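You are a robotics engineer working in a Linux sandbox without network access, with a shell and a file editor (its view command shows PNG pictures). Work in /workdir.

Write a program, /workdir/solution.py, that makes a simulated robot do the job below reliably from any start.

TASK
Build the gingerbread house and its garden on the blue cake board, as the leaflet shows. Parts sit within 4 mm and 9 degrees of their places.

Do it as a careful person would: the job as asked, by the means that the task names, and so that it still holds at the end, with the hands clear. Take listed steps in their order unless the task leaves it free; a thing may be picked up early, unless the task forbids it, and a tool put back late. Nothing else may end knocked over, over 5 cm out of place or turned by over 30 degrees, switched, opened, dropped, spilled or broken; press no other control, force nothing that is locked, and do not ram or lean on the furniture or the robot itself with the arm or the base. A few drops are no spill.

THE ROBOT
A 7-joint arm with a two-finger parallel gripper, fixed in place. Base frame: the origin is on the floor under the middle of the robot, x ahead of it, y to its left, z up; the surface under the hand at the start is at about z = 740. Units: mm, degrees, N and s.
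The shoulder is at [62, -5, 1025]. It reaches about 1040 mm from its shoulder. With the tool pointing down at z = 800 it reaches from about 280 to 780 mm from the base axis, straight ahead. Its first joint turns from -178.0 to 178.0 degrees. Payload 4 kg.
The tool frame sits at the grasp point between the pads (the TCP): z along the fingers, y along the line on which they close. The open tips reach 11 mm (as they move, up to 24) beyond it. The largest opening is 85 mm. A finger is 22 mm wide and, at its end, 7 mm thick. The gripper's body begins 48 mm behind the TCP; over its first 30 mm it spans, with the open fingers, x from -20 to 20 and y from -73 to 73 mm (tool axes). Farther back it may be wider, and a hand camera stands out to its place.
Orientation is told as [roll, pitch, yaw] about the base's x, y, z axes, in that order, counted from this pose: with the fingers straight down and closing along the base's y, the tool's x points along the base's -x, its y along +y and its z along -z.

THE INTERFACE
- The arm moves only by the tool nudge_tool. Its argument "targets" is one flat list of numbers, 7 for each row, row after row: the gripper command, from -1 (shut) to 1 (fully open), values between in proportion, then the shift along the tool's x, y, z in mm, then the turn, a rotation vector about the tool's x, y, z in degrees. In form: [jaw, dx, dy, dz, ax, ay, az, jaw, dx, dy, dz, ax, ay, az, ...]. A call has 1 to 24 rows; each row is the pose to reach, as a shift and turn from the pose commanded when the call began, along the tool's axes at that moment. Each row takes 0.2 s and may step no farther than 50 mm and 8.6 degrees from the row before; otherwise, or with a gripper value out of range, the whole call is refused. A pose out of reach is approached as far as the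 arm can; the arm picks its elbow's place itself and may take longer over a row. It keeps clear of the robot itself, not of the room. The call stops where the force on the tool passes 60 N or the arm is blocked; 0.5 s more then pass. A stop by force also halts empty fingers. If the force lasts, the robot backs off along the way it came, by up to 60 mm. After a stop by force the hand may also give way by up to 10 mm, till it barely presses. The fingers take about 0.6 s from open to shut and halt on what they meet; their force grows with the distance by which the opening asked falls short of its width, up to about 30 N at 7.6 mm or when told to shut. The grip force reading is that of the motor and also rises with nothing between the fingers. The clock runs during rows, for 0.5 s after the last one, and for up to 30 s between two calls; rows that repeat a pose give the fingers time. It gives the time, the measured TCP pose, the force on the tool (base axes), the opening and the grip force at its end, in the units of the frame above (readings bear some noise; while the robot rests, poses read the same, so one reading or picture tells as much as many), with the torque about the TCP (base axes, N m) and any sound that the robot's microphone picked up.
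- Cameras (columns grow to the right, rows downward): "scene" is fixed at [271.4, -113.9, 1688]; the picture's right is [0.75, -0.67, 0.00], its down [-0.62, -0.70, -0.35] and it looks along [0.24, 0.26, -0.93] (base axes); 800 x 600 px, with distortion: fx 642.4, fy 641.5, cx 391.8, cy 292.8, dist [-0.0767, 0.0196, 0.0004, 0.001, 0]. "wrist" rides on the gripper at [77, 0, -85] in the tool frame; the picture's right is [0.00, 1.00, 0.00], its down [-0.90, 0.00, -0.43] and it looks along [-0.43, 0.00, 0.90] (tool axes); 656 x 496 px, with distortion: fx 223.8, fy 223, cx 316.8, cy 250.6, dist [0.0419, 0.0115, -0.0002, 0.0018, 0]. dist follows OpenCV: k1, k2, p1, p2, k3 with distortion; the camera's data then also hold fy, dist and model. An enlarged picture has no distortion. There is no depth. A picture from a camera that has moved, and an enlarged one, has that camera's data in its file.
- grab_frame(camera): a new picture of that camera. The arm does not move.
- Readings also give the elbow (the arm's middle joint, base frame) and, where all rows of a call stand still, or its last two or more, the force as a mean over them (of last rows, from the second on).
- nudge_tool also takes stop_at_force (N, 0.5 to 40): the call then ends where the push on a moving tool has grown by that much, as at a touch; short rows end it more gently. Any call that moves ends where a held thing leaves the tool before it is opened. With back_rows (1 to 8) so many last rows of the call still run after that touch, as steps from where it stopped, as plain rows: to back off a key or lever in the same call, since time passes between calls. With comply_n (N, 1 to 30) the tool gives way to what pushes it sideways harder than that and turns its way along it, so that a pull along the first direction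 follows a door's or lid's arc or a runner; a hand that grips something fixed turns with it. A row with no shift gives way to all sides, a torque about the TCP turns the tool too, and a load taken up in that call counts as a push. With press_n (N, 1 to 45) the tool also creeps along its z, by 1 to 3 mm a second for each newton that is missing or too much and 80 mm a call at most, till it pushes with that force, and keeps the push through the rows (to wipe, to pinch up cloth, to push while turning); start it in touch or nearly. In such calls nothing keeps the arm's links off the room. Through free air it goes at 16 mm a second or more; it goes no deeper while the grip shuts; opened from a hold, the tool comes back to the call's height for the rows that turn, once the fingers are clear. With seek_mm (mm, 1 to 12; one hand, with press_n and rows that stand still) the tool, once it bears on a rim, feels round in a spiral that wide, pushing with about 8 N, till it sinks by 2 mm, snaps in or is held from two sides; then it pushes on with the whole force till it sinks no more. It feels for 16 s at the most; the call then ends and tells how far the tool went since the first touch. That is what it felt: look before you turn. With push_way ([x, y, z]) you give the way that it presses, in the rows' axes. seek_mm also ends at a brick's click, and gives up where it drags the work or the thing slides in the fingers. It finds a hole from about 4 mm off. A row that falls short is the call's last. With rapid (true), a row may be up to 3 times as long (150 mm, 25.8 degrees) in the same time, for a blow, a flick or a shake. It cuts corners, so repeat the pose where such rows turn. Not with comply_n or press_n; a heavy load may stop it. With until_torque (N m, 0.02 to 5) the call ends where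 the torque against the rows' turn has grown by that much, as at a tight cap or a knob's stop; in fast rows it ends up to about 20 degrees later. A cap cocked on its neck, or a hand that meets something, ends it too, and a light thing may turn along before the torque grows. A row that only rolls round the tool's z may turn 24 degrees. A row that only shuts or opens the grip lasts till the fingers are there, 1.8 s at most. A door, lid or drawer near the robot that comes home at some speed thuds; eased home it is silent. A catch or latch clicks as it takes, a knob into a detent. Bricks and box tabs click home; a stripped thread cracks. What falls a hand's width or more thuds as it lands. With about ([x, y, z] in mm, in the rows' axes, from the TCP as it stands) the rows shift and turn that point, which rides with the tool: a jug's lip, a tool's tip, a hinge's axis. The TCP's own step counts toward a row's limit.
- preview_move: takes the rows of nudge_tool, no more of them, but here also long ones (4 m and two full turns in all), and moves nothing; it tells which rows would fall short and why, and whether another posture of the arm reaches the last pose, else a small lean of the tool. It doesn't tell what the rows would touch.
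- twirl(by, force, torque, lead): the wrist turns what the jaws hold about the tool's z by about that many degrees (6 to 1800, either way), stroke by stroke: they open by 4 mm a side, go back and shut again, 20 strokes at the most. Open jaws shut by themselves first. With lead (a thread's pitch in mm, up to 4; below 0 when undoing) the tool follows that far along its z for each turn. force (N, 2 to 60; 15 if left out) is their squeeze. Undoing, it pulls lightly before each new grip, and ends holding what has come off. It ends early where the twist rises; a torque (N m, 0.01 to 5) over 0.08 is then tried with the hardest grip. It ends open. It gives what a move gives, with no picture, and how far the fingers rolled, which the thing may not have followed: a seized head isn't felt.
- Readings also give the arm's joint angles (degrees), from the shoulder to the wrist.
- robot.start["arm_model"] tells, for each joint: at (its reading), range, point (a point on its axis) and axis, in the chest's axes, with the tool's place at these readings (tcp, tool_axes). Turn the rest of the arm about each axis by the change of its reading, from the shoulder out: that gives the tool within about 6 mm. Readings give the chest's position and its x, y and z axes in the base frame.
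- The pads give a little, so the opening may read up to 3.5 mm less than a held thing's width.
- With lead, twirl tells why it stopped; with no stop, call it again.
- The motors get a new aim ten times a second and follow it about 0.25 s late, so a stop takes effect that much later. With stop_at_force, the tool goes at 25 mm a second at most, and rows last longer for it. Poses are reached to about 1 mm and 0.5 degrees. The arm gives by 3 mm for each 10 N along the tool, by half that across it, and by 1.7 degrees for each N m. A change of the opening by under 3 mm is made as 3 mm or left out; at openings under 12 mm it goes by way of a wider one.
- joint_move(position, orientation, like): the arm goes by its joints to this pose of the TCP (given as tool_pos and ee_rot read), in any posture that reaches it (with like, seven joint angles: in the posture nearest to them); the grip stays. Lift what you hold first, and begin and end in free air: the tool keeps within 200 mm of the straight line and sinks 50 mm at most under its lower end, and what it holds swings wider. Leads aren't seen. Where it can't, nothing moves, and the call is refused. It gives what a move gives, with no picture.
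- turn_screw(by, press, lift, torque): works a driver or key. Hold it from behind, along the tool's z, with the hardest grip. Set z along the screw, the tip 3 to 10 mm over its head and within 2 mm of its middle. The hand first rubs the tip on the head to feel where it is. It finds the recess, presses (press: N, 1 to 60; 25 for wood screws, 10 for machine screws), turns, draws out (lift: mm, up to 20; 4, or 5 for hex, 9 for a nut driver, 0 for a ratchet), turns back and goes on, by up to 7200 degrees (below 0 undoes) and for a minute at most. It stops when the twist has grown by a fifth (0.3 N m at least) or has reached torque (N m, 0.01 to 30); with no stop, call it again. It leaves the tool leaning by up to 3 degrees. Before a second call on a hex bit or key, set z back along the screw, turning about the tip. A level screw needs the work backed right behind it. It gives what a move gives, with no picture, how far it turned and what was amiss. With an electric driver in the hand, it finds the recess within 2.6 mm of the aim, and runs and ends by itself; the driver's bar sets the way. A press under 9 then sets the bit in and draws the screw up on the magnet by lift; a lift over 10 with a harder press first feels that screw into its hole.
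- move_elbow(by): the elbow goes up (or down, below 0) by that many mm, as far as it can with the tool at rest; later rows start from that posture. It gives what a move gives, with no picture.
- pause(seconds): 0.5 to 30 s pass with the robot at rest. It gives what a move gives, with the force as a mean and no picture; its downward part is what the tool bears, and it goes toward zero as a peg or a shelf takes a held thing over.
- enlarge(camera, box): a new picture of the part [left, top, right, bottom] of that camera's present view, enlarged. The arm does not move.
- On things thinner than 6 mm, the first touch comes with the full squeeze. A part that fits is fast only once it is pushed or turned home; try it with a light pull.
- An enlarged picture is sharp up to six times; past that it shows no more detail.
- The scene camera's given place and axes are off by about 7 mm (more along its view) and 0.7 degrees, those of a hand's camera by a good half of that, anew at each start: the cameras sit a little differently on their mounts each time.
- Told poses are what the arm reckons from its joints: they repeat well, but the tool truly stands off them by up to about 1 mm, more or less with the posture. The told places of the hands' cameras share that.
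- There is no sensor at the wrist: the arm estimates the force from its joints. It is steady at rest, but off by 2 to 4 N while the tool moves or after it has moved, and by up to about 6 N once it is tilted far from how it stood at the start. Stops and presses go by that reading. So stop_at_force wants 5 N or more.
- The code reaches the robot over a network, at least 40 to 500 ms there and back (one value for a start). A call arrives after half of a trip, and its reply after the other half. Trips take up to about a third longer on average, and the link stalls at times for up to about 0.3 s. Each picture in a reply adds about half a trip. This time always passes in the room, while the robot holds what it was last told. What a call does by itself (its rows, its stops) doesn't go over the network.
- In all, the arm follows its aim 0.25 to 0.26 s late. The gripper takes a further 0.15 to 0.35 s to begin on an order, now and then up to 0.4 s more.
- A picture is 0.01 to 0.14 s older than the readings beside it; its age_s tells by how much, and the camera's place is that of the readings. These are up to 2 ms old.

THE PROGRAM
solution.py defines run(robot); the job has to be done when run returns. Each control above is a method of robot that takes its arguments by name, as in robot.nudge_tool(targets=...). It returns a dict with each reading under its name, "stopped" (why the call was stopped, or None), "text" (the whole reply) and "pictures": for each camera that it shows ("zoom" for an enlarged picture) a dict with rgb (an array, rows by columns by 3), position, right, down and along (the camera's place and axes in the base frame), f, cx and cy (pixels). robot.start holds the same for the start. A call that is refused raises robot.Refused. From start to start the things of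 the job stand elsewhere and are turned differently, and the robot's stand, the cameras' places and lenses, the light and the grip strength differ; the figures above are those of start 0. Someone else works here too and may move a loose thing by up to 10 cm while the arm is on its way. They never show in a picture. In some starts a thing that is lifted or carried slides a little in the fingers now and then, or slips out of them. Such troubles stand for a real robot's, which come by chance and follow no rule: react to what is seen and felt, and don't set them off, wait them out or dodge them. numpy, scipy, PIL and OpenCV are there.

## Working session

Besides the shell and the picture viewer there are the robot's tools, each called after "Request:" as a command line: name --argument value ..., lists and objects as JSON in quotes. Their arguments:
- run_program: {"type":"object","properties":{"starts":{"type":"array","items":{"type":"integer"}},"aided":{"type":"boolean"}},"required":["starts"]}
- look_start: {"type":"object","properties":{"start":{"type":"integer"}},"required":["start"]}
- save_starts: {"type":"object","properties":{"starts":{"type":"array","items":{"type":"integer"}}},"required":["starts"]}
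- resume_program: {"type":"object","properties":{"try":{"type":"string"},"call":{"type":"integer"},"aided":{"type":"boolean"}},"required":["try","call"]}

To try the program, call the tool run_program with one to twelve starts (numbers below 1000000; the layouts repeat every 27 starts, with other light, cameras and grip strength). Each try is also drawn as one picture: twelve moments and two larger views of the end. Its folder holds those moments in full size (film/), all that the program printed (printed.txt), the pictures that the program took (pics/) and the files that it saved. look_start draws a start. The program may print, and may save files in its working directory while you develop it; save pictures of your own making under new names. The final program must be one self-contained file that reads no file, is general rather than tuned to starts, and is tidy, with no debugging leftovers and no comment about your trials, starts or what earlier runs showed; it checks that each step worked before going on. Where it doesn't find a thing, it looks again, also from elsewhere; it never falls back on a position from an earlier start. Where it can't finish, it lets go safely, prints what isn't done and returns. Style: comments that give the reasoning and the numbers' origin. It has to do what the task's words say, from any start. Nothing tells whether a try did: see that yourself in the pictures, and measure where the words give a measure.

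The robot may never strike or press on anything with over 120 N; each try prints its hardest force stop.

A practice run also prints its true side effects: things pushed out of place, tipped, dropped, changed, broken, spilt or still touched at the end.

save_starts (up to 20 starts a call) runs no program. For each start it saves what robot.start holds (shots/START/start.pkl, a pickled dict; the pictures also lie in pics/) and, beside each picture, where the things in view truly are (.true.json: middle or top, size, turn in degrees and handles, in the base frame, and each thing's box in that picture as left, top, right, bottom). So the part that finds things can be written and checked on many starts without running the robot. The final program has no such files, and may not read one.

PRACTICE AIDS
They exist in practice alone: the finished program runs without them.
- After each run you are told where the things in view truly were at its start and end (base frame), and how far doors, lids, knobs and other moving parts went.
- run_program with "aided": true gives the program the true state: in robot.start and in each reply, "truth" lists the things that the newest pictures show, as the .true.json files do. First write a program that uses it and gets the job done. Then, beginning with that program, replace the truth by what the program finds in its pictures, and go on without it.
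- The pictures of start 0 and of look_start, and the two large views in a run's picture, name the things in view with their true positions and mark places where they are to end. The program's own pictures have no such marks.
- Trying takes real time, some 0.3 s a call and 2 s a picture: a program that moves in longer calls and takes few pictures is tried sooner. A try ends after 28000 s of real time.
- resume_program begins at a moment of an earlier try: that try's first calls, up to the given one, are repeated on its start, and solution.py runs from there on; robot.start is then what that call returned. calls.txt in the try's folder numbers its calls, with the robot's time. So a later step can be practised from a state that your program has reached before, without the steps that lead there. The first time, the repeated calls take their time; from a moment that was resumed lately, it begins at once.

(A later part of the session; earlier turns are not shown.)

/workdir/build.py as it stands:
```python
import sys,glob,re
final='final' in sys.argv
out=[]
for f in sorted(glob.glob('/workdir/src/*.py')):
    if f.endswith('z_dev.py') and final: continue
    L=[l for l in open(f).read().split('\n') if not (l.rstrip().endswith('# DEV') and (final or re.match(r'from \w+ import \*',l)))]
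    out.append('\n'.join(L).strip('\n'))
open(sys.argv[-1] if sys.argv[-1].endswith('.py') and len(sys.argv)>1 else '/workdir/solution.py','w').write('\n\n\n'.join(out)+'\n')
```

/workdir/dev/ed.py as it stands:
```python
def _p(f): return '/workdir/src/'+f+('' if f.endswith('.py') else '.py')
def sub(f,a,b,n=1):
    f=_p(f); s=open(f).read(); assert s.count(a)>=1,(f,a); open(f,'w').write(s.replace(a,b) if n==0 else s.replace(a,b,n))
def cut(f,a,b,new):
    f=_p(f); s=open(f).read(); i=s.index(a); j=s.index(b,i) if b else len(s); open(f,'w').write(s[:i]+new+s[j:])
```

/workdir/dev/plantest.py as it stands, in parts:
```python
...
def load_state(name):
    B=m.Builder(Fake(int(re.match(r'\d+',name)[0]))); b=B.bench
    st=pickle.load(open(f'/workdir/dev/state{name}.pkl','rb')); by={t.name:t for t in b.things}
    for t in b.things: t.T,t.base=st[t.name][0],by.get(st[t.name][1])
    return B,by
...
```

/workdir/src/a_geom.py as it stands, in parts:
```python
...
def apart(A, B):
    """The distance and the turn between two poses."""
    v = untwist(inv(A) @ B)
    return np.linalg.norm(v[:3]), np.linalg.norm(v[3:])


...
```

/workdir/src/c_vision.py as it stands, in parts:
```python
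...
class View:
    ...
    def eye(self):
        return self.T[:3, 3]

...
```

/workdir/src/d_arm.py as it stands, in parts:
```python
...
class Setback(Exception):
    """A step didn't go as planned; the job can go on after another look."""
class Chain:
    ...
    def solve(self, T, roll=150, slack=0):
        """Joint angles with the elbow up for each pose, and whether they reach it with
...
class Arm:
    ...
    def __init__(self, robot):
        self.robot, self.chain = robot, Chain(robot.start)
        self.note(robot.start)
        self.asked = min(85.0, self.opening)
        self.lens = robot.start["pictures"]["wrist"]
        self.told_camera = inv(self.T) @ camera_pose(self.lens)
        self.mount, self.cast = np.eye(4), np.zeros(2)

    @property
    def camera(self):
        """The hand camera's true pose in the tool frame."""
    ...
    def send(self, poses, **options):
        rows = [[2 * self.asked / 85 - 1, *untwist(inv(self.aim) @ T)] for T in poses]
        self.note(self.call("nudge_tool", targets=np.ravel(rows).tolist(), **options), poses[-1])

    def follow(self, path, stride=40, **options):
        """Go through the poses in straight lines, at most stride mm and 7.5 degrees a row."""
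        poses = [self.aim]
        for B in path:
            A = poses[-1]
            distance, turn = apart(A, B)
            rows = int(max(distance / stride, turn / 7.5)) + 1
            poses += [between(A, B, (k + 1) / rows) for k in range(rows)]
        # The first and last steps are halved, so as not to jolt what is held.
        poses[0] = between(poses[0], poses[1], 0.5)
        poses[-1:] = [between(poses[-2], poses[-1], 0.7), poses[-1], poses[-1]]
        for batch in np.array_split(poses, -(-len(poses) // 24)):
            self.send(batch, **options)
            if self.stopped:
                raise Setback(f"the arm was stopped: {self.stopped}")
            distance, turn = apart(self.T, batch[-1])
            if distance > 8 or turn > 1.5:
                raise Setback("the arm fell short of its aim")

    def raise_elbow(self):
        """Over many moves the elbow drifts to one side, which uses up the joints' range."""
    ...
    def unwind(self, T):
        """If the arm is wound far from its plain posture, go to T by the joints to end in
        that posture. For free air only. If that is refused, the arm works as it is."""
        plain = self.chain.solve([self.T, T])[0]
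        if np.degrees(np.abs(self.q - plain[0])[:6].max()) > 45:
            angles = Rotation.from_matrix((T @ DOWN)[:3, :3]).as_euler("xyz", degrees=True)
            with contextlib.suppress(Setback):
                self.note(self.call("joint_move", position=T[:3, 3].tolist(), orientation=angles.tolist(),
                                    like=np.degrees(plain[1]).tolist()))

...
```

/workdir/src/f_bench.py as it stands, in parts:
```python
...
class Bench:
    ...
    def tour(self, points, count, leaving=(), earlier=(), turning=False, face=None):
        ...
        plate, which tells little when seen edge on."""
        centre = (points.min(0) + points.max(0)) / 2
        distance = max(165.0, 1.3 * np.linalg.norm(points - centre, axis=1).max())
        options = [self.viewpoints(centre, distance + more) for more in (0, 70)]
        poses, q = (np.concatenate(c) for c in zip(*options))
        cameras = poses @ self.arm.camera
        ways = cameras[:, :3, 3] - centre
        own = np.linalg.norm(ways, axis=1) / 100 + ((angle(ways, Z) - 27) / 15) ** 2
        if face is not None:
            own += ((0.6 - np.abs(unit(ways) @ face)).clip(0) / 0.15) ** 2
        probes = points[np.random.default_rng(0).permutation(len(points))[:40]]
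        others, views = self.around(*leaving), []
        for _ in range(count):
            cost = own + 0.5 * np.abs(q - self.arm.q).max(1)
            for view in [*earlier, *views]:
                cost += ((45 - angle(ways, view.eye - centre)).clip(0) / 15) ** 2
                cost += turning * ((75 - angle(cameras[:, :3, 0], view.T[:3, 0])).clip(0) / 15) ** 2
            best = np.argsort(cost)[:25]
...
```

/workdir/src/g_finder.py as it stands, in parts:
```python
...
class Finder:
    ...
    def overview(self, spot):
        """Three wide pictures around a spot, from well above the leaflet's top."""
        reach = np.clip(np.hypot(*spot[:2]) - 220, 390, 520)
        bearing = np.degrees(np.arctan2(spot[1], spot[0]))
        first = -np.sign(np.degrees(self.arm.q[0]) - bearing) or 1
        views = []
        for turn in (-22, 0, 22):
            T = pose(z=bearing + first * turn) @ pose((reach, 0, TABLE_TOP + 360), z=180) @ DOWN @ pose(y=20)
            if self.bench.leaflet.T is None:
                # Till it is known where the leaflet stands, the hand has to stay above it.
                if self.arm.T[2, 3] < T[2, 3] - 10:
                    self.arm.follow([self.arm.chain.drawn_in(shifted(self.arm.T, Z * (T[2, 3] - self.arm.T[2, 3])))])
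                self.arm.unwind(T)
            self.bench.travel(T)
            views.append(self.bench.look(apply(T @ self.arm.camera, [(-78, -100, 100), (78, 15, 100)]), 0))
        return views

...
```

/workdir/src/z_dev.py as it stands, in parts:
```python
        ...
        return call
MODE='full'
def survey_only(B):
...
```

```bash
cd /workdir && grep -h -o "stopped in row [0-9]*: [^;]*" runs/*/log.txt | sed 's/row [0-9]*/row N/; s/[0-9.]* N/X N/g' | sort | uniq -c | sort -rn | head -20; grep -l "fell short" runs/*/log.txt; grep -B4 -A1 "fell short" runs/035_start98/log.txt | cut -c1-220; python - <<'E'
import json,glob
for f in ['runs/035_start98/tape.txt']:
    for i,l in enumerate(open(f)):
        if i==0: continue
        n,r=json.loads(l)
        if isinstance(r,dict):
            ks=[k for k in r if k not in ('stopped','t','tool_pos','ee_rot','force','mean force','moment','opening','grasp_force','joint angles','elbow',"joints allow a turn about the tool's z of",'chest position','chest axes','truth','pictures','stops so far')]
            if ks and r['t']<60: print(n,r['t'],{k:r[k] for k in ks})
E
```

```text
     14 stopped in rowX N: the force on the tool changed by as much as was asked
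     10 stopped in rowX N: the held thing left the tool
      6 stopped in rowX N: the arm was blocked (arm near the robot's body)
runs/022_start7/log.txt
runs/024_start0/log.txt
runs/035_start98/log.txt
[15/3] board q0.90/0.87 s0.69 n5246 at [238.5 465.7 754. ] ypr [37.9  0.  -0. ] [-1.9   0.39 -4.78  0.2   0.11  0.22]
[15/6] slotted holder q0.82/0.67 s0.62 n2213 at [ 94.5 640.  750. ] ypr [43.1 -0.   0. ]
[15/7] flat holder q0.73/0.68 s0.51 n1528 at [411.7 315.9 750. ] ypr [45. -0.  0.]
[23/7]    arm [161.9, 354.6, 914.6] [3.4, 22.6, -125.5] o85.2 g0.0 F[-0.8, 0.0, 0.0] q[107, 9, 24, 131, 25, 24, -52]   [-22.33 -62.47 -90.87   1.88   2.98 -13.42]
[23/7] SETBACK survey the arm fell short of its aim
[24/7]    arm [161.9, 354.6, 914.6] [3.5, 22.6, -125.4] o85.2 g0.1 F[-1.2, 0.0, 0.1] q[107, 9, 24, 131, 26, 24, -52]   [-0.73 -0.71 -0.72  0.36  0.42 -0.51]Traceback (most recent call last):
  File "<stdin>", line 8, in <module>
KeyError: 't'
```

```bash
cd /workdir && cat src/e_parts.py
```

```text
from d_arm import *  # DEV

# ------------------------------------------------------------------ the parts and the ways to hold them

# What the pads close on. steps tells by how much the opening asked falls short of the width,
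# one try after the other; where the width between the pads is less sure, the tries begin
# earlier and go on longer. play is how far the part may turn in the fingers about the tool's
# x, y and z.
Contact = collections.namedtuple("Contact", "steps play")
FACES = Contact((0.75, 0.85, 0.95), (0.3, 0.4, 0.3))
ENDS = Contact(np.arange(-0.5, 2.7, 0.25), (1, 4, 1))
BLOCK = Contact(np.arange(0.9, 2.2, 0.2), (0.5, 3, 0.5))
KNOB = Contact(BLOCK.steps, (1, 3, 3))
BALL = Contact((2.0, 2.5, 3.0, 3.5), (3, 4, 3))      # boiled sugar takes a firmer grip
ROD = Contact((0.75, 1.25, 2.0), (1, 3, 1))


class Grip:
    """The tool's pose in a part's frame, the width between the pads, and how much to avoid it."""

    def __init__(self, T, width, contact, cost, touch, spare):
        self.T, self.width, self.contact, self.cost = T, width, contact, cost
        self.wide = min(85, round(width + spare))     # the opening on the way in and out
        self.pivot = shifted(np.eye(4), touch)        # the middle of the contact, in the tool frame
        self.blind = 0.0                              # a further cost where the part has to be aimed


def grips(point, closing, width, contact, tilts, bites, offsets=(0,), cost=0.0, way=-Z, spare=11):
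    """Grips on a point, closing along an axis. The tool comes along way, tilted about that
    axis; its tips reach bite past the point, with the pads shifted sideways by offset."""
    found = []
    for y, tilt in itertools.product((closing, -closing), tilts):
        z = np.cos(np.radians(tilt)) * way + np.sin(np.radians(tilt)) * np.cross(y, way)
        axes = np.c_[np.cross(y, z), y, z]
        for bite, offset in itertools.product(bites, offsets):
            T, touch = np.eye(4), np.array([-offset, 0, tip(width) - bite])
            T[:3, :3], T[:3, 3] = axes, point - axes @ touch
            extra = (min(abs(tilt), 70) / 60) ** 2 + 0.3 * (bites[0] - bite) + 0.1 * abs(offset)
            found.append(Grip(T, width, contact, cost + extra, touch, spare))
    return found


def level_axes(step):
    return [pose(z=yaw)[:3, 0] for yaw in range(0, 180, step)]


def either_way(*tilts):
    return sorted({*tilts, *(-t for t in tilts)})


class Kind:
    """What like parts share.

    stances are the ways it can rest on a level surface (poses over that surface), flips the
    turns that leave it looking the same, and stages the heights over its place at which it
    is looked at on the way down.
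    """

    def __init__(self, solid, ways_to_hold, stances, stages, turn=180):
        self.solid, self.grips, self.stances, self.stages = solid, ways_to_hold, stances, stages
        self.colour = solid.shapes[0].colour
        self.flips = np.array([pose(z=yaw) for yaw in range(0, 360, turn)])
        self.round, self.flat = turn < 90, solid.high[1] < THICK

    def plain(self, T):
        """The same pose, but for a round part turned about its stick till its y is level."""
        return T @ pose(z=np.degrees(np.arctan2(T[2, 1], T[2, 0]))) if self.round else T

    def tipped(self, T):
        """A pose, and the four that come of tipping the part by 6 degrees on its foot."""
        foot = pose(self.solid.low[2] * Z)
        lift = self.solid.high * np.sin(np.radians(6)) * (not self.round)
        tips = [pose(lift[0] * Z, y=turn) for turn in (-6, 6)] + [pose(lift[1] * Z, x=turn) for turn in (-6, 6)]
        return [T] + [T @ foot @ tip @ inv(foot) for tip in tips]

    def error(self, T, goal):
        """The distance and the turn from a pose to a goal, whichever way round the part is.
        It is judged by its middle and its foot; a lollipop, which leans by up to 6 degrees in
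        its socket, by its stick's lower half."""
        marks = [-0.75 * STICK * Z] if self.round else [self.solid.middle, 0 * Z]
        distance = np.linalg.norm(apply(T, marks) - apply(goal, marks), axis=1).max()
        if self.round:
            return distance, angle(T[:3, 2], goal[:3, 2])
        return distance, min(apart(T, goal @ flip)[1] for flip in self.flips)


def plate_kind(solid, height, bites, across=None, stages=(28, 15)):
    """A plate is held by its faces at this height. Where that can't be done, it is held by
    its ends: across gives the height and the width there. The last stage clears the rails
    (9.5 mm high) or the parts between which it goes down."""
    held = grips(height * Z, Y, THICK, FACES, either_way(0, 15, 30, 45, 55, 65), bites)
    if across:
        # Lying, it is only 7 mm high: slanted pads take it with their lower corners.
        ends = (across[0] * Z, X, across[1], ENDS)
        held += grips(*ends, either_way(0, 12, 24), [7, 5], cost=2.5)
        held += grips(*ends, either_way(35, 45, 55), [3, 2], [-8, 8], cost=2.5)
        held += grips(*ends, either_way(90), [1.8], cost=2.5)
    return Kind(solid, held, [np.eye(4), pose((0, 0, THICK / 2), x=90)], stages)


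@lru_cache(maxsize=None)
def lollipop_grips():
    """The head can be held from any side but the stick's; in a tight spot, with the pads off
    its middle and only 3 mm to spare on each side. The stick serves to fetch it out of a corner."""
    held = [g for axis in level_axes(15) for g in grips(0 * Z, axis, 22, BALL, [0], [8])]
    for lean, around, roll in itertools.product((20, 35, 45, 55, 80, 100, 120), range(0, 360, 30), range(0, 180, 15)):
        _, closing, back = (pose(y=lean, z=around) @ pose(z=roll))[:3, :3].T
        # The pads meet either the band round the head or the ball beside it.
        width = 2 * max(10.1, 11 * np.hypot(*closing[:2]) + 2.6 * abs(closing[2]))
        head, cost = (0 * Z, closing, width, BALL, [0]), (min(lean, 50) / 60) ** 2
        held += grips(*head, [8, 5], cost=cost, way=-back)
        held += grips(*head, [5], [0, -6, 6], cost + 2, -back, spare=6)
    for grip in held:
        # To be aimed at its socket, the stick must not be behind the head as the camera sees it.
        # Nor must it be seen side on, which hides its lean toward the camera.
        sight = angle(apply(grip.T, CAMERA), Z)
        grip.blind = ((26 - sight).clip(0) / 8) ** 2 + ((sight - 48).clip(0) / 10) ** 2
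    for along, around in itertools.product((25, 35, 45), range(0, 360, 30)):
        back, closing, _ = pose(z=around)[:3, :3].T
        for grip in grips(-along * Z, closing, 4, ROD, either_way(0, 12, 25, 40), [4, 2.5], cost=6, way=-back):
            grip.blind = np.inf
            held.append(grip)
    return held


def lollipop_kind(colour):
    # Lying, it rests on its head and on the end of its stick.
    stances = [pose((0, 0, 11), y=90 - np.degrees(np.arcsin(9 / STICK)))]
    return Kind(lollipop(colour), lollipop_grips(), stances, [34, 21], turn=15)


def chimney_kind():
    ways = (BLOCK, either_way(0, 20, 35, 45, 55, 70, 90, 110, 125, 135, 160, 180), [8, 5], [0, -5, 5])
    held = grips(23 * Z, Y, 22, *ways) + grips(23 * Z, X, 32, *ways, cost=0.5)
    stances = [np.eye(4), pose((0, 0, 11), x=90), pose((0, 0, 16), y=90), pose((0, 0, 36.5), x=180)]
    return Kind(CHIMNEY, held, stances, [28, 15])


def roof_kind():
    ways = (KNOB, either_way(0, 15, 30), [7.5, 5.5, 3.5])
    return Kind(ROOF, [g for axis in level_axes(30) for g in grips(17 * Z, axis, 17.7, *ways)], [np.eye(4)], [26, 13])


# A side piece has only 1.4 mm to spare at each gable, and a corner that caught on one would
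# lever it over. Turned by 28 degrees it has 3.8 mm. It is turned back once it is 10 mm down
# between them, where a touch only nudges them apart.
SIDELONG = [[pose(83 * Z, z=turn), pose(52 * Z, z=turn), pose(52 * Z), pose(49 * Z)] for turn in (-28, 28)]


def corner_first(half):
    """The ways into a slot with a block (7.4 mm high) at each end, for a plate with a foot of
    this half length. There is only 1.4 mm to spare, and a corner that lands on a block swings
    farther onto it. So one corner goes down first, well inside, and is slid up to its block,
    which leaves all the room to the other one."""
    ways = []
    for end in (-1, 1):
        corner = pose(end * half * X)
        tipped = corner @ pose(y=end * np.degrees(np.arcsin(6.5 / (2 * half)))) @ inv(corner)
        way = [shifted(tipped, (end * x, 0, z)) for x, z in ((-3, 12), (-3, 3.5), (1.2, 3.5))] + [pose((end * 1.2, 0, 2))]
        # A repeated pose keeps the lagging arm from cutting a corner.
        ways.append(np.repeat(way, 2, 0))
    return ways


class Thing:
    """A solid with its pose, once found, and the thing that it rests on and moves with."""

    def __init__(self, name, solid):
        self.name, self.solid, self.T, self.base = name, solid, None, None


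class Part(Thing):
    """goal is its place on the board, and entries are the ways into that place, if it isn't
    straight down. It comes packed at rest on its holder. guides are the parts that it has to
    fit, follows tells along which of the board's axes, and last is where it was before it was missed."""

    def __init__(self, name, kind, goal, holder, rest, entries=()):
        super().__init__(name, kind.solid)
        self.kind, self.goal, self.holder, self.rest, self.entries = kind, goal, holder, rest, entries
        self.guides, self.follows, self.last = [], None, None


def kit(slotted, flat):
    """The parts in the leaflet's order."""
    window, door = (plate_kind(solid, 89, [12, 9]) for solid in (WINDOW, DOOR))
    side, roof = plate_kind(SIDE, 52, [11, 8], (31, 69), [98, 85]), roof_kind()
    forked = plate_kind(FORKED, 53, [11, 8], (28.2, 48.6))
    # The pads must stay above the forked half's prongs, which reach 66 mm.
    pointed = plate_kind(POINTED, 75, [6.5, 4], (28.2, 48.6), [80, 41])
    figure, fence = plate_kind(FIGURE, 54, [11, 8], (40.7, 50)), plate_kind(FENCE, 22, [8, 6], (19, 64))
    # A roof lies on the slopes with its lower edge 1.2 mm short of the gables' hooks.
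    eave = pose((GABLE[5][0], 0, GABLE[5][1]), y=PITCH) @ pose((-34.6 - 1.2, 0, 0))
    # The chimney's notch sits where the roofs' upper faces would meet.
    ridge = GABLE[6][1] + THICK / np.cos(np.radians(PITCH)) - 12.3
    head = pose((0, 0, STICK))
    parts = [
        Part("window gable", window, BACK, slotted, SLOTS[5], corner_first(50)),
        Part("door gable", door, FRONT, slotted, SLOTS[6], corner_first(50)),
        Part("left side piece", side, WALLS[0], slotted, SLOTS[0], SIDELONG),
        Part("right side piece", side, WALLS[1], slotted, SLOTS[1], SIDELONG),
        Part("left roof", roof, HOUSE @ pose(z=180) @ eave, flat, ROOF_RESTS[0]),
        Part("right roof", roof, HOUSE @ eave, flat, ROOF_RESTS[1]),
        Part("chimney", chimney_kind(), HOUSE @ pose((0, 0, ridge)), flat, pose((135, 0, 0), z=90)),
        Part("forked tree half", forked, TREE, slotted, SLOTS[3], corner_first(29)),
        Part("pointed tree half", pointed, TREE @ pose(z=90), slotted, SLOTS[4]),
        Part("red lollipop", lollipop_kind("red"), SOCKETS[0] @ head, flat, STICK_RESTS[0] @ head),
        Part("yellow lollipop", lollipop_kind("yellow"), SOCKETS[1] @ head, flat, STICK_RESTS[1] @ head),
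        Part("figure", figure, FIGURE_SLOT, slotted, SLOTS[2], corner_first(19)),
        Part("left fence", fence, FENCE_SLOTS[0], flat, FENCE_RESTS[0], corner_first(32)),
        Part("right fence", fence, FENCE_SLOTS[1], flat, FENCE_RESTS[1], corner_first(32)),
    ]
    for group, guides, follows in ((parts[2:4], parts[:2], Y), (parts[4:7], parts[:2], X), (parts[8:9], parts[7:8], X + Y)):
        for part in group:
            part.guides, part.follows = guides, follows
    return parts
```

```bash
cd /workdir && python - <<'E'
import sys; sys.path.insert(0,'/workdir/dev')
from ed import *
sub('d_arm.py','''        self.mount, self.cast = np.eye(4), np.zeros(2)
''','''        self.mount, self.cast = np.eye(4), np.zeros(2)
        self.balks = 0            # how often the arm itself couldn't follow a path
        self.cramped = False      # it is still in the posture in which it couldn't
''')
sub('d_arm.py','''            self.send(batch, **options)
            if self.stopped:
                raise Setback(f"the arm was stopped: {self.stopped}")
            distance, turn = apart(self.T, batch[-1])
            if distance > 8 or turn > 1.5:
                raise Setback("the arm fell short of its aim")
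''','''            self.send(batch, **options)
            if self.stopped and "blocked" not in self.stopped:
                raise Setback(f"the arm was stopped: {self.stopped}")
            distance, turn = apart(self.T, batch[-1])
            if self.stopped or distance > 8 or turn > 1.5:
                self.balks, self.cramped = self.balks + 1, True
                raise Setback(f"the arm fell short of its aim: {self.stopped or 'no reason given'}")
''')
sub('d_arm.py','''        """If the arm is wound far from its plain posture, go to T by the joints to end in
        that posture. For free air only. If that is refused, the arm works as it is."""
        plain = self.chain.solve([self.T, T])[0]
        if np.degrees(np.abs(self.q - plain[0])[:6].max()) > 45:
''','''        """If the arm is cramped or wound far from its plain posture, go to T by the joints to end
        in that posture. For free air only. If that is refused, the arm works as it is."""
        plain = self.chain.solve([self.T, T])[0]
        if self.cramped or np.degrees(np.abs(self.q - plain[0])[:6].max()) > 45:
            self.cramped = False
''')
sub('g_finder.py','''            if self.bench.leaflet.T is None:
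                # Till it is known where the leaflet stands, the hand has to stay above it.
''','''            if self.bench.leaflet.T is None or self.arm.cramped:
                # Till it is known where the leaflet stands, and to go by the joints, the hand has to be above it.
''')
sub('f_bench.py','''        if face is not None:
            own +=''','''        # The arm follows badly with its elbow nearly shut or its wrist nearly straight. Once it
        # has balked, some chance comes into the choice, so that the same pose isn't tried again.
        elbow, wrist = np.degrees(np.abs(q[:, [3, 5]])).T
        own += ((elbow - 120).clip(0) / 8) ** 2 + ((25 - wrist).clip(0) / 12) ** 2
        own += min(self.arm.balks, 3) * np.random.default_rng(self.arm.balks).random(len(own))
        if face is not None:
            own +=''')
E
python build.py
```

```text
(no output)
```

Request:
run_program --starts '[69,92,97,100,104]' --aided true

```text
start 69: the program ran to its end; ended at 695 s after 301 calls; force stops 0; side effects: none; picture: runs/037_start69/film.png
truly, at the start (base frame, mm): blue cake board middle [293.0, 524.0, 754.0], turned -43.0 degrees; gingerbread window gable middle [168.0, 729.0, 803.0], turned -46.0 degrees; gingerbread door gable middle [200.0, 760.0, 803.0], turned -46.0 degrees; gingerbread side piece middle [7.0, 571.0, 781.0], turned -46.0 degrees; gingerbread side piece middle [39.0, 603.0, 781.0], turned -46.0 degrees; gingerbread roof piece middle [386.0, 290.0, 762.0], turned 45.0 degrees; gingerbread roof piece middle [451.0, 355.0, 762.0], turned 45.0 degrees; gingerbread chimney middle [506.0, 410.0, 768.0], turned -45.0 degrees; forked tree half middle [104.0, 666.0, 783.0], turned -46.0 degrees; pointed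 tree half middle [136.0, 697.0, 793.0], turned -46.0 degrees; gingerbread figure middle [71.0, 634.0, 783.0], turned -46.0 degrees; red lollipop middle [539.0, 376.0, 784.0], turned -45.0 degrees; yellow lollipop middle [498.0, 476.0, 752.0], turned 116.0 degrees; gingerbread fence middle [312.0, 216.0, 766.0], turned -45.0 degrees; gingerbread fence middle [341.0, 245.0, 766.0], turned -45.0 degrees; dolly peg middle [-72.0, 637.0, 747.0], turned -40.0 degrees
truly, at the end (base frame, mm): blue cake board middle [293.0, 524.0, 754.0], turned -43.0 degrees; gingerbread window gable middle [356.0, 590.0, 807.0], turned -43.0 degrees; gingerbread door gable middle [302.0, 534.0, 807.0], turned -43.0 degrees; gingerbread roof piece middle [303.0, 588.0, 847.0], turned 137.0 degrees; gingerbread roof piece middle [357.0, 537.0, 847.0], turned 137.0 degrees; gingerbread chimney middle [330.0, 562.0, 875.0], turned 137.0 degrees; forked tree half middle [208.0, 561.0, 787.0], turned -43.0 degrees; pointed tree half middle [208.0, 561.0, 797.0], turned -134.0 degrees; gingerbread figure middle [333.0, 445.0, 787.0], turned -44.0 degrees; red lollipop middle [233.0, 498.0, 788.0], turned 1.0 degrees; yellow lollipop middle [272.0, 465.0, 788.0], turned 109.0 degrees; gingerbread fence middle [174.0, 502.0, 770.0], turned 137.0 degrees; gingerbread fence middle [279.0, 403.0, 770.0], turned 137.0 degrees
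All parts are in their places.

start 92: the program ran to its end; ended at 485 s after 250 calls; force stops 0; side effects: none; picture: runs/037_start92/film.png
truly, at the start (base frame, mm): blue cake board middle [529.0, 259.0, 754.0], turned -86.0 degrees; gingerbread window gable middle [531.0, 483.0, 803.0], turned -93.0 degrees; gingerbread door gable middle [576.0, 481.0, 803.0], turned -93.0 degrees; gingerbread side piece middle [306.0, 494.0, 781.0], turned -93.0 degrees; gingerbread side piece middle [351.0, 492.0, 781.0], turned -93.0 degrees; gingerbread roof piece middle [416.0, 38.0, 762.0], turned 0.0 degrees; gingerbread roof piece middle [508.0, 37.0, 762.0], turned 0.0 degrees; gingerbread chimney middle [586.0, 37.0, 768.0], turned -90.0 degrees; forked tree half middle [441.0, 488.0, 783.0], turned -93.0 degrees; pointed tree half middle [486.0, 485.0, 793.0], turned -93.0 degrees; gingerbread figure middle [396.0, 490.0, 783.0], turned -93.0 degrees; red lollipop middle [585.0, -10.0, 784.0], turned -90.0 degrees; yellow lollipop middle [587.0, 82.0, 784.0], turned -90.0 degrees; gingerbread fence middle [311.0, 38.0, 766.0], turned -90.0 degrees; gingerbread fence middle [353.0, 38.0, 766.0], turned -90.0 degrees; slotted holder middle [441.0, 488.0, 749.0], turned -93.0 degrees
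truly, at the end (base frame, mm): blue cake board middle [529.0, 259.0, 754.0], turned -86.0 degrees; gingerbread window gable middle [620.0, 264.0, 807.0], turned -86.0 degrees; gingerbread door gable middle [542.0, 260.0, 807.0], turned -86.0 degrees; gingerbread side piece middle [578.0, 305.0, 785.0], turned -176.0 degrees; gingerbread side piece middle [585.0, 218.0, 785.0], turned -176.0 degrees; gingerbread roof piece middle [579.0, 299.0, 847.0], turned 93.0 degrees; gingerbread roof piece middle [584.0, 224.0, 847.0], turned 93.0 degrees; gingerbread chimney middle [582.0, 262.0, 875.0], turned -87.0 degrees; forked tree half middle [492.0, 344.0, 787.0], turned -86.0 degrees; pointed tree half middle [492.0, 344.0, 797.0], turned -176.0 degrees; gingerbread figure middle [504.0, 174.0, 787.0], turned -86.0 degrees; red lollipop middle [472.0, 281.0, 788.0], turned -56.0 degrees; yellow lollipop middle [475.0, 232.0, 788.0], turned -71.0 degrees; gingerbread fence middle [427.0, 325.0, 770.0], turned -86.0 degrees; gingerbread fence middle [436.0, 180.0, 770.0], turned -87.0 degrees; flat holder middle [451.0, 38.0, 752.0], turned -90.0 degrees
All parts are in their places.

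start 97: the program ran to its end; ended at 553 s after 259 calls; force stops 0; side effects: none; picture: runs/037_start97/film.png
truly, at the start (base frame, mm): blue cake board middle [537.0, 121.0, 754.0], turned -88.0 degrees; gingerbread window gable middle [603.0, 338.0, 803.0], turned -90.0 degrees; gingerbread door gable middle [648.0, 338.0, 803.0], turned -90.0 degrees; gingerbread side piece middle [378.0, 338.0, 781.0], turned -90.0 degrees; gingerbread side piece middle [423.0, 338.0, 781.0], turned -90.0 degrees; gingerbread roof piece middle [496.0, -112.0, 762.0], turned 1.0 degrees; gingerbread roof piece middle [588.0, -110.0, 762.0], turned 1.0 degrees; gingerbread chimney middle [666.0, -109.0, 768.0], turned -89.0 degrees; forked tree half middle [513.0, 338.0, 783.0], turned -90.0 degrees; pointed tree half middle [558.0, 338.0, 793.0], turned -90.0 degrees; gingerbread figure middle [468.0, 338.0, 783.0], turned -90.0 degrees; red lollipop middle [666.0, -157.0, 784.0], turned -89.0 degrees; yellow lollipop middle [667.0, -64.0, 784.0], turned -89.0 degrees; gingerbread fence middle [391.0, -114.0, 766.0], turned -89.0 degrees; gingerbread fence middle [433.0, -113.0, 766.0], turned -89.0 degrees; folded t-shirt middle [563.0, -303.0, 771.0], turned -89.0 degrees
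truly, at the end (base frame, mm): blue cake board middle [537.0, 121.0, 754.0], turned -88.0 degrees; gingerbread window gable middle [629.0, 123.0, 807.0], turned -88.0 degrees; gingerbread door gable middle [550.0, 121.0, 807.0], turned -88.0 degrees; gingerbread roof piece middle [588.0, 159.0, 847.0], turned -88.0 degrees; gingerbread roof piece middle [591.0, 85.0, 847.0], turned 92.0 degrees; gingerbread chimney middle [589.0, 121.0, 876.0], turned 92.0 degrees; forked tree half middle [503.0, 207.0, 787.0], turned -88.0 degrees; pointed tree half middle [503.0, 206.0, 797.0], turned -178.0 degrees; gingerbread figure middle [510.0, 37.0, 787.0], turned -88.0 degrees; red lollipop middle [478.0, 145.0, 788.0], turned -60.0 degrees; yellow lollipop middle [477.0, 96.0, 788.0], turned -58.0 degrees; gingerbread fence middle [437.0, 190.0, 770.0], turned 92.0 degrees; gingerbread fence middle [442.0, 45.0, 770.0], turned 92.0 degrees; slotted holder middle [513.0, 338.0, 749.0], turned -90.0 degrees; dolly peg middle [400.0, 451.0, 747.0], turned -85.0 degrees
All parts are in their places.

start 100: the program ran to its end; ended at 526 s after 250 calls; force stops 0; side effects: none; picture: runs/037_start100/film.png
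truly, at the start (base frame, mm): blue cake board middle [461.0, 259.0, 754.0], turned 97.0 degrees; gingerbread window gable middle [619.0, 498.0, 803.0], turned -90.0 degrees; gingerbread door gable middle [664.0, 498.0, 803.0], turned -90.0 degrees; gingerbread side piece middle [394.0, 498.0, 781.0], turned -90.0 degrees; gingerbread side piece middle [439.0, 498.0, 781.0], turned -90.0 degrees; gingerbread roof piece middle [478.0, 32.0, 762.0], turned 0.0 degrees; gingerbread roof piece middle [570.0, 32.0, 762.0], turned 0.0 degrees; gingerbread chimney middle [648.0, 32.0, 768.0], turned -90.0 degrees; forked tree half middle [529.0, 498.0, 783.0], turned -90.0 degrees; pointed tree half middle [574.0, 498.0, 793.0], turned -90.0 degrees; gingerbread figure middle [484.0, 498.0, 783.0], turned -90.0 degrees; red lollipop middle [647.0, -16.0, 784.0], turned -90.0 degrees; yellow lollipop middle [650.0, 77.0, 784.0], turned -90.0 degrees; gingerbread fence middle [373.0, 32.0, 766.0], turned -90.0 degrees; gingerbread fence middle [415.0, 32.0, 766.0], turned -90.0 degrees; peg block middle [380.0, -130.0, 760.0], turned -90.0 degrees
truly, at the end (base frame, mm): blue cake board middle [461.0, 259.0, 754.0], turned 97.0 degrees; gingerbread window gable middle [370.0, 247.0, 807.0], turned -83.0 degrees; gingerbread door gable middle [448.0, 256.0, 807.0], turned -83.0 degrees; gingerbread side piece middle [415.0, 208.0, 785.0], turned -173.0 degrees; gingerbread side piece middle [403.0, 296.0, 785.0], turned -173.0 degrees; gingerbread roof piece middle [413.0, 215.0, 847.0], turned 97.0 degrees; gingerbread roof piece middle [405.0, 289.0, 847.0], turned -83.0 degrees; gingerbread chimney middle [409.0, 252.0, 875.0], turned -83.0 degrees; forked tree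 half middle [504.0, 175.0, 787.0], turned -83.0 degrees; pointed tree half middle [503.0, 174.0, 797.0], turned -172.0 degrees; gingerbread figure middle [480.0, 343.0, 787.0], turned -83.0 degrees; red lollipop middle [523.0, 243.0, 788.0], turned -68.0 degrees; yellow lollipop middle [517.0, 293.0, 788.0], turned -46.0 degrees; gingerbread fence middle [567.0, 199.0, 770.0], turned -83.0 degrees; gingerbread fence middle [549.0, 342.0, 770.0], turned -83.0 degrees; flat holder middle [512.0, 32.0, 752.0], turned -90.0 degrees
All parts are in their places.

start 104: the program ran to its end; ended at 557 s after 256 calls; force stops 0; side effects: none; picture: runs/037_start104/film.png
truly, at the start (base frame, mm): blue cake board middle [489.0, 215.0, 754.0], turned -92.0 degrees; gingerbread window gable middle [556.0, 440.0, 803.0], turned -90.0 degrees; gingerbread door gable middle [601.0, 440.0, 803.0], turned -90.0 degrees; gingerbread side piece middle [331.0, 439.0, 781.0], turned -90.0 degrees; gingerbread side piece middle [376.0, 439.0, 781.0], turned -90.0 degrees; gingerbread roof piece middle [408.0, -6.0, 762.0], turned -1.0 degrees; gingerbread roof piece middle [500.0, -7.0, 762.0], turned -1.0 degrees; gingerbread chimney middle [578.0, -8.0, 768.0], turned -91.0 degrees; forked tree half middle [466.0, 440.0, 783.0], turned -90.0 degrees; pointed tree half middle [511.0, 440.0, 793.0], turned -90.0 degrees; gingerbread figure middle [421.0, 439.0, 783.0], turned -90.0 degrees; red lollipop middle [577.0, -56.0, 784.0], turned -91.0 degrees; yellow lollipop middle [580.0, 37.0, 784.0], turned -91.0 degrees; gingerbread fence middle [303.0, -5.0, 766.0], turned -91.0 degrees; gingerbread fence middle [345.0, -5.0, 766.0], turned -91.0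 degrees; dolly peg middle [350.0, 551.0, 747.0], turned -85.0 degrees
truly, at the end (base frame, mm): blue cake board middle [489.0, 215.0, 754.0], turned -92.0 degrees; gingerbread window gable middle [580.0, 211.0, 807.0], turned -92.0 degrees; gingerbread door gable middle [501.0, 214.0, 807.0], turned -92.0 degrees; gingerbread roof piece middle [542.0, 250.0, 847.0], turned -92.0 degrees; gingerbread roof piece middle [539.0, 175.0, 847.0], turned 88.0 degrees; gingerbread chimney middle [541.0, 213.0, 875.0], turned 88.0 degrees; forked tree half middle [461.0, 304.0, 787.0], turned -92.0 degrees; pointed tree half middle [461.0, 303.0, 797.0], turned 178.0 degrees; gingerbread figure middle [456.0, 134.0, 787.0], turned -92.0 degrees; red lollipop middle [431.0, 239.0, 788.0], turned -47.0 degrees; yellow lollipop middle [431.0, 195.0, 788.0], turned -77.0 degrees; gingerbread fence middle [394.0, 292.0, 770.0], turned 88.0 degrees; gingerbread fence middle [388.0, 147.0, 770.0], turned 88.0 degrees; slotted holder middle [466.0, 440.0, 749.0], turned -90.0 degrees
All parts are in their places.
```

```bash
cd /workdir && cp -r src bak/src_037 && python dev/sum.py runs/037_* | cut -c1-220; head -12 runs/037_start69/log.txt | cut -c1-230
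```

```text
== runs/037_start100 plans 14 end [526/73]

== runs/037_start104 plans 14 end [556/75]
   207 right side piece: left 3.44 3.84 TRUE [-0.1 -0.1  0. ] tilt 0
== runs/037_start69 plans 15 end [694/92]
   220 right side piece: left 3.14 2.37 TRUE [-0.   1.9  0. ] tilt 0
   443 plan yellow lollipop 14.38 flat holder w 21.71 tilts 8.48 24.23
== runs/037_start92 plans 14 end [485/74]

== runs/037_start97 plans 14 end [553/75]

[0/0]    arm [-114.0, 445.3, 1007.7] [0.0, 0.0, 0.0] o85.1 g0.1 F[0.0, 0.0, 0.0] q[94, 28, -27, 81, 13, 75, 58]   None
[2/1]    arm [-113.9, 445.3, 1007.7] [0.0, 0.0, 0.0] o85.1 g0.2 F[0.0, 0.0, 0.0] q[94, 28, -27, 81, 13, 75, 58]   [-0.1  0.   0.   0.   0.   0. ]
[4/1]    arm [-113.5, 445.0, 1100.1] [0.0, 0.0, 0.0] o85.1 g0.1 F[0.7, -0.1, 0.8] q[92, 26, -32, 67, 14, 91, 58]   [-0.4 -0.3 -0.1  0.   0.   0. ]
[7/1]    arm [-22.8, 424.9, 1100.6] [8.5, 6.9, -51.0] o85.1 g0.1 F[-0.2, 0.9, 1.4] q[64, 15, -53, 86, 19, 76, 10]   [ 0.25  0.05 -0.53  0.01 -0.05  0.03]
[10/1]    arm [53.2, 407.7, 1099.7] [0.0, 19.9, -97.2] o85.1 g0.1 F[0.7, 0.1, 1.5] q[50, 0, -43, 100, 4, 60, -12]   [-0.28  0.2   0.22  0.07 -0.1  -0.19]
[11/1]    arm [53.1, 407.8, 1099.7] [0.0, 19.9, -97.1] o85.1 g0.1 F[0.8, -0.1, 1.4] q[50, 0, -43, 100, 4, 60, -12]   [-0.14  0.04  0.2   0.1  -0.09 -0.28]
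[14/1]    arm [202.2, 358.1, 1100.1] [0.0, 19.9, -119.5] o85.1 g0.1 F[0.6, 0.9, 2.4] q[38, -4, -30, 103, 1, 61, -8]   [-0.06  0.32 -0.13 -0.03 -0.1   0.09]
[16/1]    arm [202.0, 358.1, 1100.2] [0.0, 19.9, -119.5] o85.1 g0.0 F[0.5, 0.9, 2.5] q[38, -4, -30, 103, 1, 61, -9]   [-0.11  0.08 -0.23 -0.03 -0.09  0.08]
[18/1]    arm [321.4, 256.5, 1100.4] [-0.3, 20.1, -141.4] o85.1 g0.0 F[1.2, 1.1, 2.8] q[27, -7, -17, 106, 0, 60, -5]   [ 0.    0.   -0.42  0.3   0.1  -0.01]
[18/2] slab q0.96/0.80 s0.94 n680 at [295.9 527.7 754. ] ypr [-43.6  -0.   -0. ]
[18/4] board q0.89/0.79 s0.64 n5680 at [296.  527.2 754.1] ypr [-43.6  -0.    0. ] [ 1.48  0.96  0.95  0.17 -0.3  -0.13]
[18/6] slotted holder q0.74/0.50 s0.55 n1798 at [106.  669.3 750.1] ypr [44.2 -0.   0. ]
```

View /workdir/runs/037_start69/film.png

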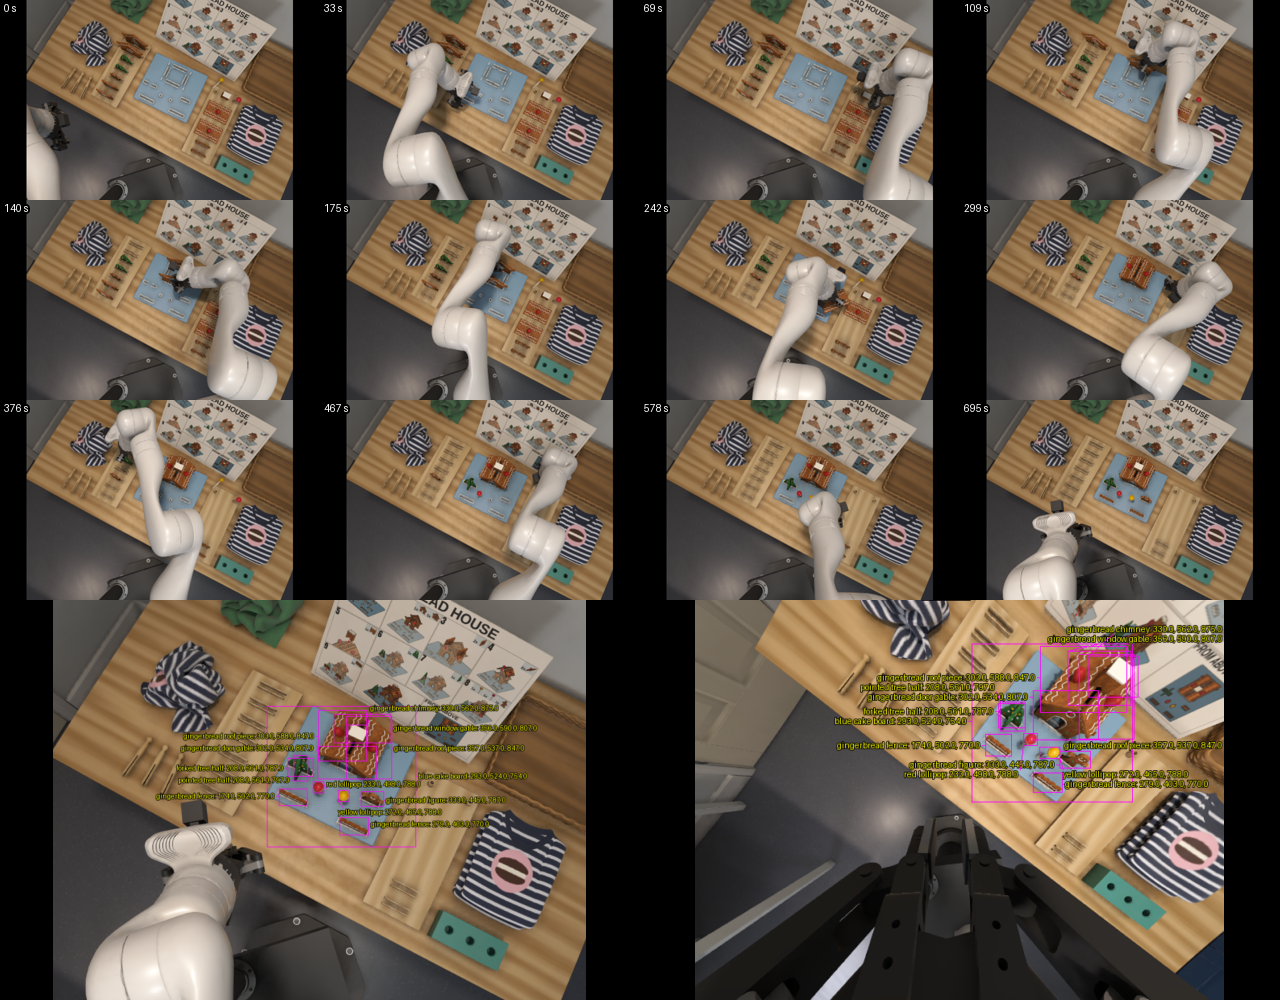

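```bash
cd /workdir && sed -i "s/^MODE='full'/MODE='survey'/" src/z_dev.py && python build.py && sed -i 's/self.cramped = False      # it is/self.cramped = True      # it is/' solution.py && grep -n "self.cramped = " solution.py
```

```text
971:        self.cramped = True      # it is still in the posture in which it couldn't
1023:                self.balks, self.cramped = self.balks + 1, True
1037:            self.cramped = False
```

Request:
run_program --starts '[69,71,5,17]'

```text
start 69: the program ran to its end; ended at 102 s after 34 calls; force stops 0; side effects: none; picture: runs/038_start69/film.png
truly, at the start (base frame, mm): blue cake board middle [293.0, 524.0, 754.0], turned -43.0 degrees; gingerbread window gable middle [168.0, 729.0, 803.0], turned -46.0 degrees; gingerbread door gable middle [200.0, 760.0, 803.0], turned -46.0 degrees; gingerbread side piece middle [7.0, 571.0, 781.0], turned -46.0 degrees; gingerbread side piece middle [39.0, 603.0, 781.0], turned -46.0 degrees; gingerbread roof piece middle [386.0, 290.0, 762.0], turned 45.0 degrees; gingerbread roof piece middle [451.0, 355.0, 762.0], turned 45.0 degrees; gingerbread chimney middle [506.0, 410.0, 768.0], turned -45.0 degrees; forked tree half middle [104.0, 666.0, 783.0], turned -46.0 degrees; pointed tree half middle [136.0, 697.0, 793.0], turned -46.0 degrees; gingerbread figure middle [71.0, 634.0, 783.0], turned -46.0 degrees; red lollipop middle [539.0, 376.0, 784.0], turned -45.0 degrees; yellow lollipop middle [498.0, 476.0, 752.0], turned 116.0 degrees; gingerbread fence middle [312.0, 216.0, 766.0], turned -45.0 degrees; gingerbread fence middle [341.0, 245.0, 766.0], turned -45.0 degrees; dolly peg middle [-72.0, 637.0, 747.0], turned -40.0 degrees
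truly, at the end (base frame, mm): blue cake board middle [293.0, 524.0, 754.0], turned -43.0 degrees; gingerbread window gable middle [168.0, 729.0, 803.0], turned -46.0 degrees; gingerbread door gable middle [200.0, 760.0, 803.0], turned -46.0 degrees; gingerbread side piece middle [7.0, 571.0, 781.0], turned -46.0 degrees; gingerbread side piece middle [39.0, 603.0, 781.0], turned -46.0 degrees; gingerbread roof piece middle [386.0, 290.0, 762.0], turned 45.0 degrees; gingerbread roof piece middle [451.0, 355.0, 762.0], turned 45.0 degrees; gingerbread chimney middle [506.0, 410.0, 768.0], turned -45.0 degrees; forked tree half middle [104.0, 666.0, 783.0], turned -46.0 degrees; pointed tree half middle [136.0, 697.0, 793.0], turned -46.0 degrees; gingerbread figure middle [71.0, 634.0, 783.0], turned -46.0 degrees; red lollipop middle [539.0, 376.0, 784.0], turned -45.0 degrees; yellow lollipop middle [498.0, 476.0, 752.0], turned 116.0 degrees; gingerbread fence middle [312.0, 216.0, 766.0], turned -45.0 degrees; gingerbread fence middle [341.0, 245.0, 766.0], turned -45.0 degrees; leaflet middle [510.0, 683.0, 873.0], turned -49.0 degrees
All parts are in their places.

start 71: the program ran to its end; ended at 119 s after 39 calls; force stops 0; side effects: none; picture: runs/038_start71/film.png
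truly, at the start (base frame, mm): blue cake board middle [238.0, 464.0, 754.0], turned 38.0 degrees; gingerbread window gable middle [160.0, 700.0, 803.0], turned -47.0 degrees; gingerbread door gable middle [193.0, 731.0, 803.0], turned -47.0 degrees; gingerbread side piece middle [-4.0, 546.0, 781.0], turned -47.0 degrees; gingerbread side piece middle [28.0, 577.0, 781.0], turned -47.0 degrees; gingerbread roof piece middle [386.0, 290.0, 762.0], turned 45.0 degrees; gingerbread roof piece middle [451.0, 355.0, 762.0], turned 45.0 degrees; gingerbread chimney middle [551.0, 424.0, 758.0], turned -45.0 degrees; forked tree half middle [94.0, 638.0, 783.0], turned -47.0 degrees; pointed tree half middle [127.0, 669.0, 793.0], turned -47.0 degrees; gingerbread figure middle [61.0, 608.0, 783.0], turned -47.0 degrees; red lollipop middle [508.0, 463.0, 752.0], turned 143.0 degrees; yellow lollipop middle [486.0, 411.0, 760.0], turned 119.0 degrees; gingerbread fence middle [312.0, 216.0, 766.0], turned -45.0 degrees; gingerbread fence middle [341.0, 245.0, 766.0], turned -45.0 degrees; dolly peg middle [-72.0, 637.0, 747.0], turned -40.0 degrees
truly, at the end (base frame, mm): blue cake board middle [238.0, 464.0, 754.0], turned 38.0 degrees; gingerbread window gable middle [160.0, 700.0, 803.0], turned -47.0 degrees; gingerbread door gable middle [193.0, 731.0, 803.0], turned -47.0 degrees; gingerbread side piece middle [-4.0, 546.0, 781.0], turned -47.0 degrees; gingerbread side piece middle [28.0, 577.0, 781.0], turned -47.0 degrees; gingerbread roof piece middle [386.0, 290.0, 762.0], turned 45.0 degrees; gingerbread roof piece middle [451.0, 355.0, 762.0], turned 45.0 degrees; gingerbread chimney middle [551.0, 424.0, 758.0], turned -45.0 degrees; forked tree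 half middle [94.0, 638.0, 783.0], turned -47.0 degrees; pointed tree half middle [127.0, 669.0, 793.0], turned -47.0 degrees; gingerbread figure middle [61.0, 608.0, 783.0], turned -47.0 degrees; red lollipop middle [508.0, 463.0, 752.0], turned 143.0 degrees; yellow lollipop middle [486.0, 411.0, 760.0], turned 119.0 degrees; gingerbread fence middle [312.0, 216.0, 766.0], turned -45.0 degrees; gingerbread fence middle [341.0, 245.0, 766.0], turned -45.0 degrees; flat holder middle [411.0, 315.0, 752.0], turned -45.0 degrees
All parts are in their places.

start 5: the program ran to its end; ended at 91 s after 35 calls; force stops 0; side effects: none; picture: runs/038_start5/film.png
truly, at the start (base frame, mm): blue cake board middle [399.0, 557.0, 754.0], turned 129.0 degrees; gingerbread window gable middle [251.0, 737.0, 803.0], turned -46.0 degrees; gingerbread door gable middle [284.0, 768.0, 803.0], turned -46.0 degrees; gingerbread side piece middle [89.0, 581.0, 781.0], turned -46.0 degrees; gingerbread side piece middle [121.0, 612.0, 781.0], turned -46.0 degrees; gingerbread roof piece middle [492.0, 325.0, 762.0], turned 45.0 degrees; gingerbread roof piece middle [557.0, 390.0, 762.0], turned 45.0 degrees; gingerbread chimney middle [628.0, 489.0, 758.0], turned -51.0 degrees; forked tree half middle [186.0, 674.0, 783.0], turned -46.0 degrees; pointed tree half middle [219.0, 705.0, 793.0], turned -46.0 degrees; gingerbread figure middle [154.0, 643.0, 783.0], turned -46.0 degrees; red lollipop middle [645.0, 411.0, 784.0], turned -45.0 degrees; yellow lollipop middle [599.0, 452.0, 757.0], turned -53.0 degrees; gingerbread fence middle [418.0, 251.0, 766.0], turned -45.0 degrees; gingerbread fence middle [448.0, 281.0, 766.0], turned -45.0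 degrees; dolly peg middle [35.0, 672.0, 747.0], turned -40.0 degrees
truly, at the end (base frame, mm): blue cake board middle [399.0, 557.0, 754.0], turned 129.0 degrees; gingerbread window gable middle [251.0, 737.0, 803.0], turned -46.0 degrees; gingerbread door gable middle [284.0, 768.0, 803.0], turned -46.0 degrees; gingerbread side piece middle [89.0, 581.0, 781.0], turned -46.0 degrees; gingerbread side piece middle [121.0, 612.0, 781.0], turned -46.0 degrees; gingerbread roof piece middle [492.0, 325.0, 762.0], turned 45.0 degrees; gingerbread roof piece middle [557.0, 390.0, 762.0], turned 45.0 degrees; gingerbread chimney middle [628.0, 489.0, 758.0], turned -51.0 degrees; forked tree half middle [186.0, 674.0, 783.0], turned -46.0 degrees; pointed tree half middle [219.0, 705.0, 793.0], turned -46.0 degrees; gingerbread figure middle [154.0, 643.0, 783.0], turned -46.0 degrees; red lollipop middle [645.0, 411.0, 784.0], turned -45.0 degrees; yellow lollipop middle [599.0, 452.0, 757.0], turned -53.0 degrees; gingerbread fence middle [418.0, 251.0, 766.0], turned -45.0 degrees; gingerbread fence middle [448.0, 281.0, 766.0], turned -45.0 degrees; flat holder middle [517.0, 350.0, 752.0], turned -45.0 degrees
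All parts are in their places.

start 17: the program ran to its end; ended at 101 s after 41 calls; force stops 0; side effects: none; picture: runs/038_start17/film.png
truly, at the start (base frame, mm): blue cake board middle [238.0, 464.0, 754.0], turned 38.0 degrees; gingerbread window gable middle [160.0, 700.0, 803.0], turned -47.0 degrees; gingerbread door gable middle [193.0, 731.0, 803.0], turned -47.0 degrees; gingerbread side piece middle [-4.0, 546.0, 781.0], turned -47.0 degrees; gingerbread side piece middle [28.0, 577.0, 781.0], turned -47.0 degrees; gingerbread roof piece middle [386.0, 290.0, 762.0], turned 45.0 degrees; gingerbread roof piece middle [451.0, 355.0, 762.0], turned 45.0 degrees; gingerbread chimney middle [551.0, 424.0, 758.0], turned -45.0 degrees; forked tree half middle [94.0, 638.0, 783.0], turned -47.0 degrees; pointed tree half middle [127.0, 669.0, 793.0], turned -47.0 degrees; gingerbread figure middle [61.0, 608.0, 783.0], turned -47.0 degrees; red lollipop middle [508.0, 463.0, 752.0], turned 143.0 degrees; yellow lollipop middle [486.0, 411.0, 760.0], turned 119.0 degrees; gingerbread fence middle [312.0, 216.0, 766.0], turned -45.0 degrees; gingerbread fence middle [341.0, 245.0, 766.0], turned -45.0 degrees; dolly peg middle [-72.0, 637.0, 747.0], turned -40.0 degrees
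truly, at the end (base frame, mm): blue cake board middle [238.0, 464.0, 754.0], turned 38.0 degrees; gingerbread window gable middle [160.0, 700.0, 803.0], turned -47.0 degrees; gingerbread door gable middle [193.0, 731.0, 803.0], turned -47.0 degrees; gingerbread side piece middle [-4.0, 546.0, 781.0], turned -47.0 degrees; gingerbread side piece middle [28.0, 577.0, 781.0], turned -47.0 degrees; gingerbread roof piece middle [386.0, 290.0, 762.0], turned 45.0 degrees; gingerbread roof piece middle [451.0, 355.0, 762.0], turned 45.0 degrees; gingerbread chimney middle [551.0, 424.0, 758.0], turned -45.0 degrees; forked tree half middle [94.0, 638.0, 783.0], turned -47.0 degrees; pointed tree half middle [127.0, 669.0, 793.0], turned -47.0 degrees; gingerbread figure middle [61.0, 608.0, 783.0], turned -47.0 degrees; red lollipop middle [508.0, 463.0, 752.0], turned 143.0 degrees; yellow lollipop middle [486.0, 411.0, 760.0], turned 119.0 degrees; gingerbread fence middle [312.0, 216.0, 766.0], turned -45.0 degrees; gingerbread fence middle [341.0, 245.0, 766.0], turned -45.0 degrees; flat holder middle [411.0, 315.0, 752.0], turned -45.0 degrees
All parts are in their places.
```

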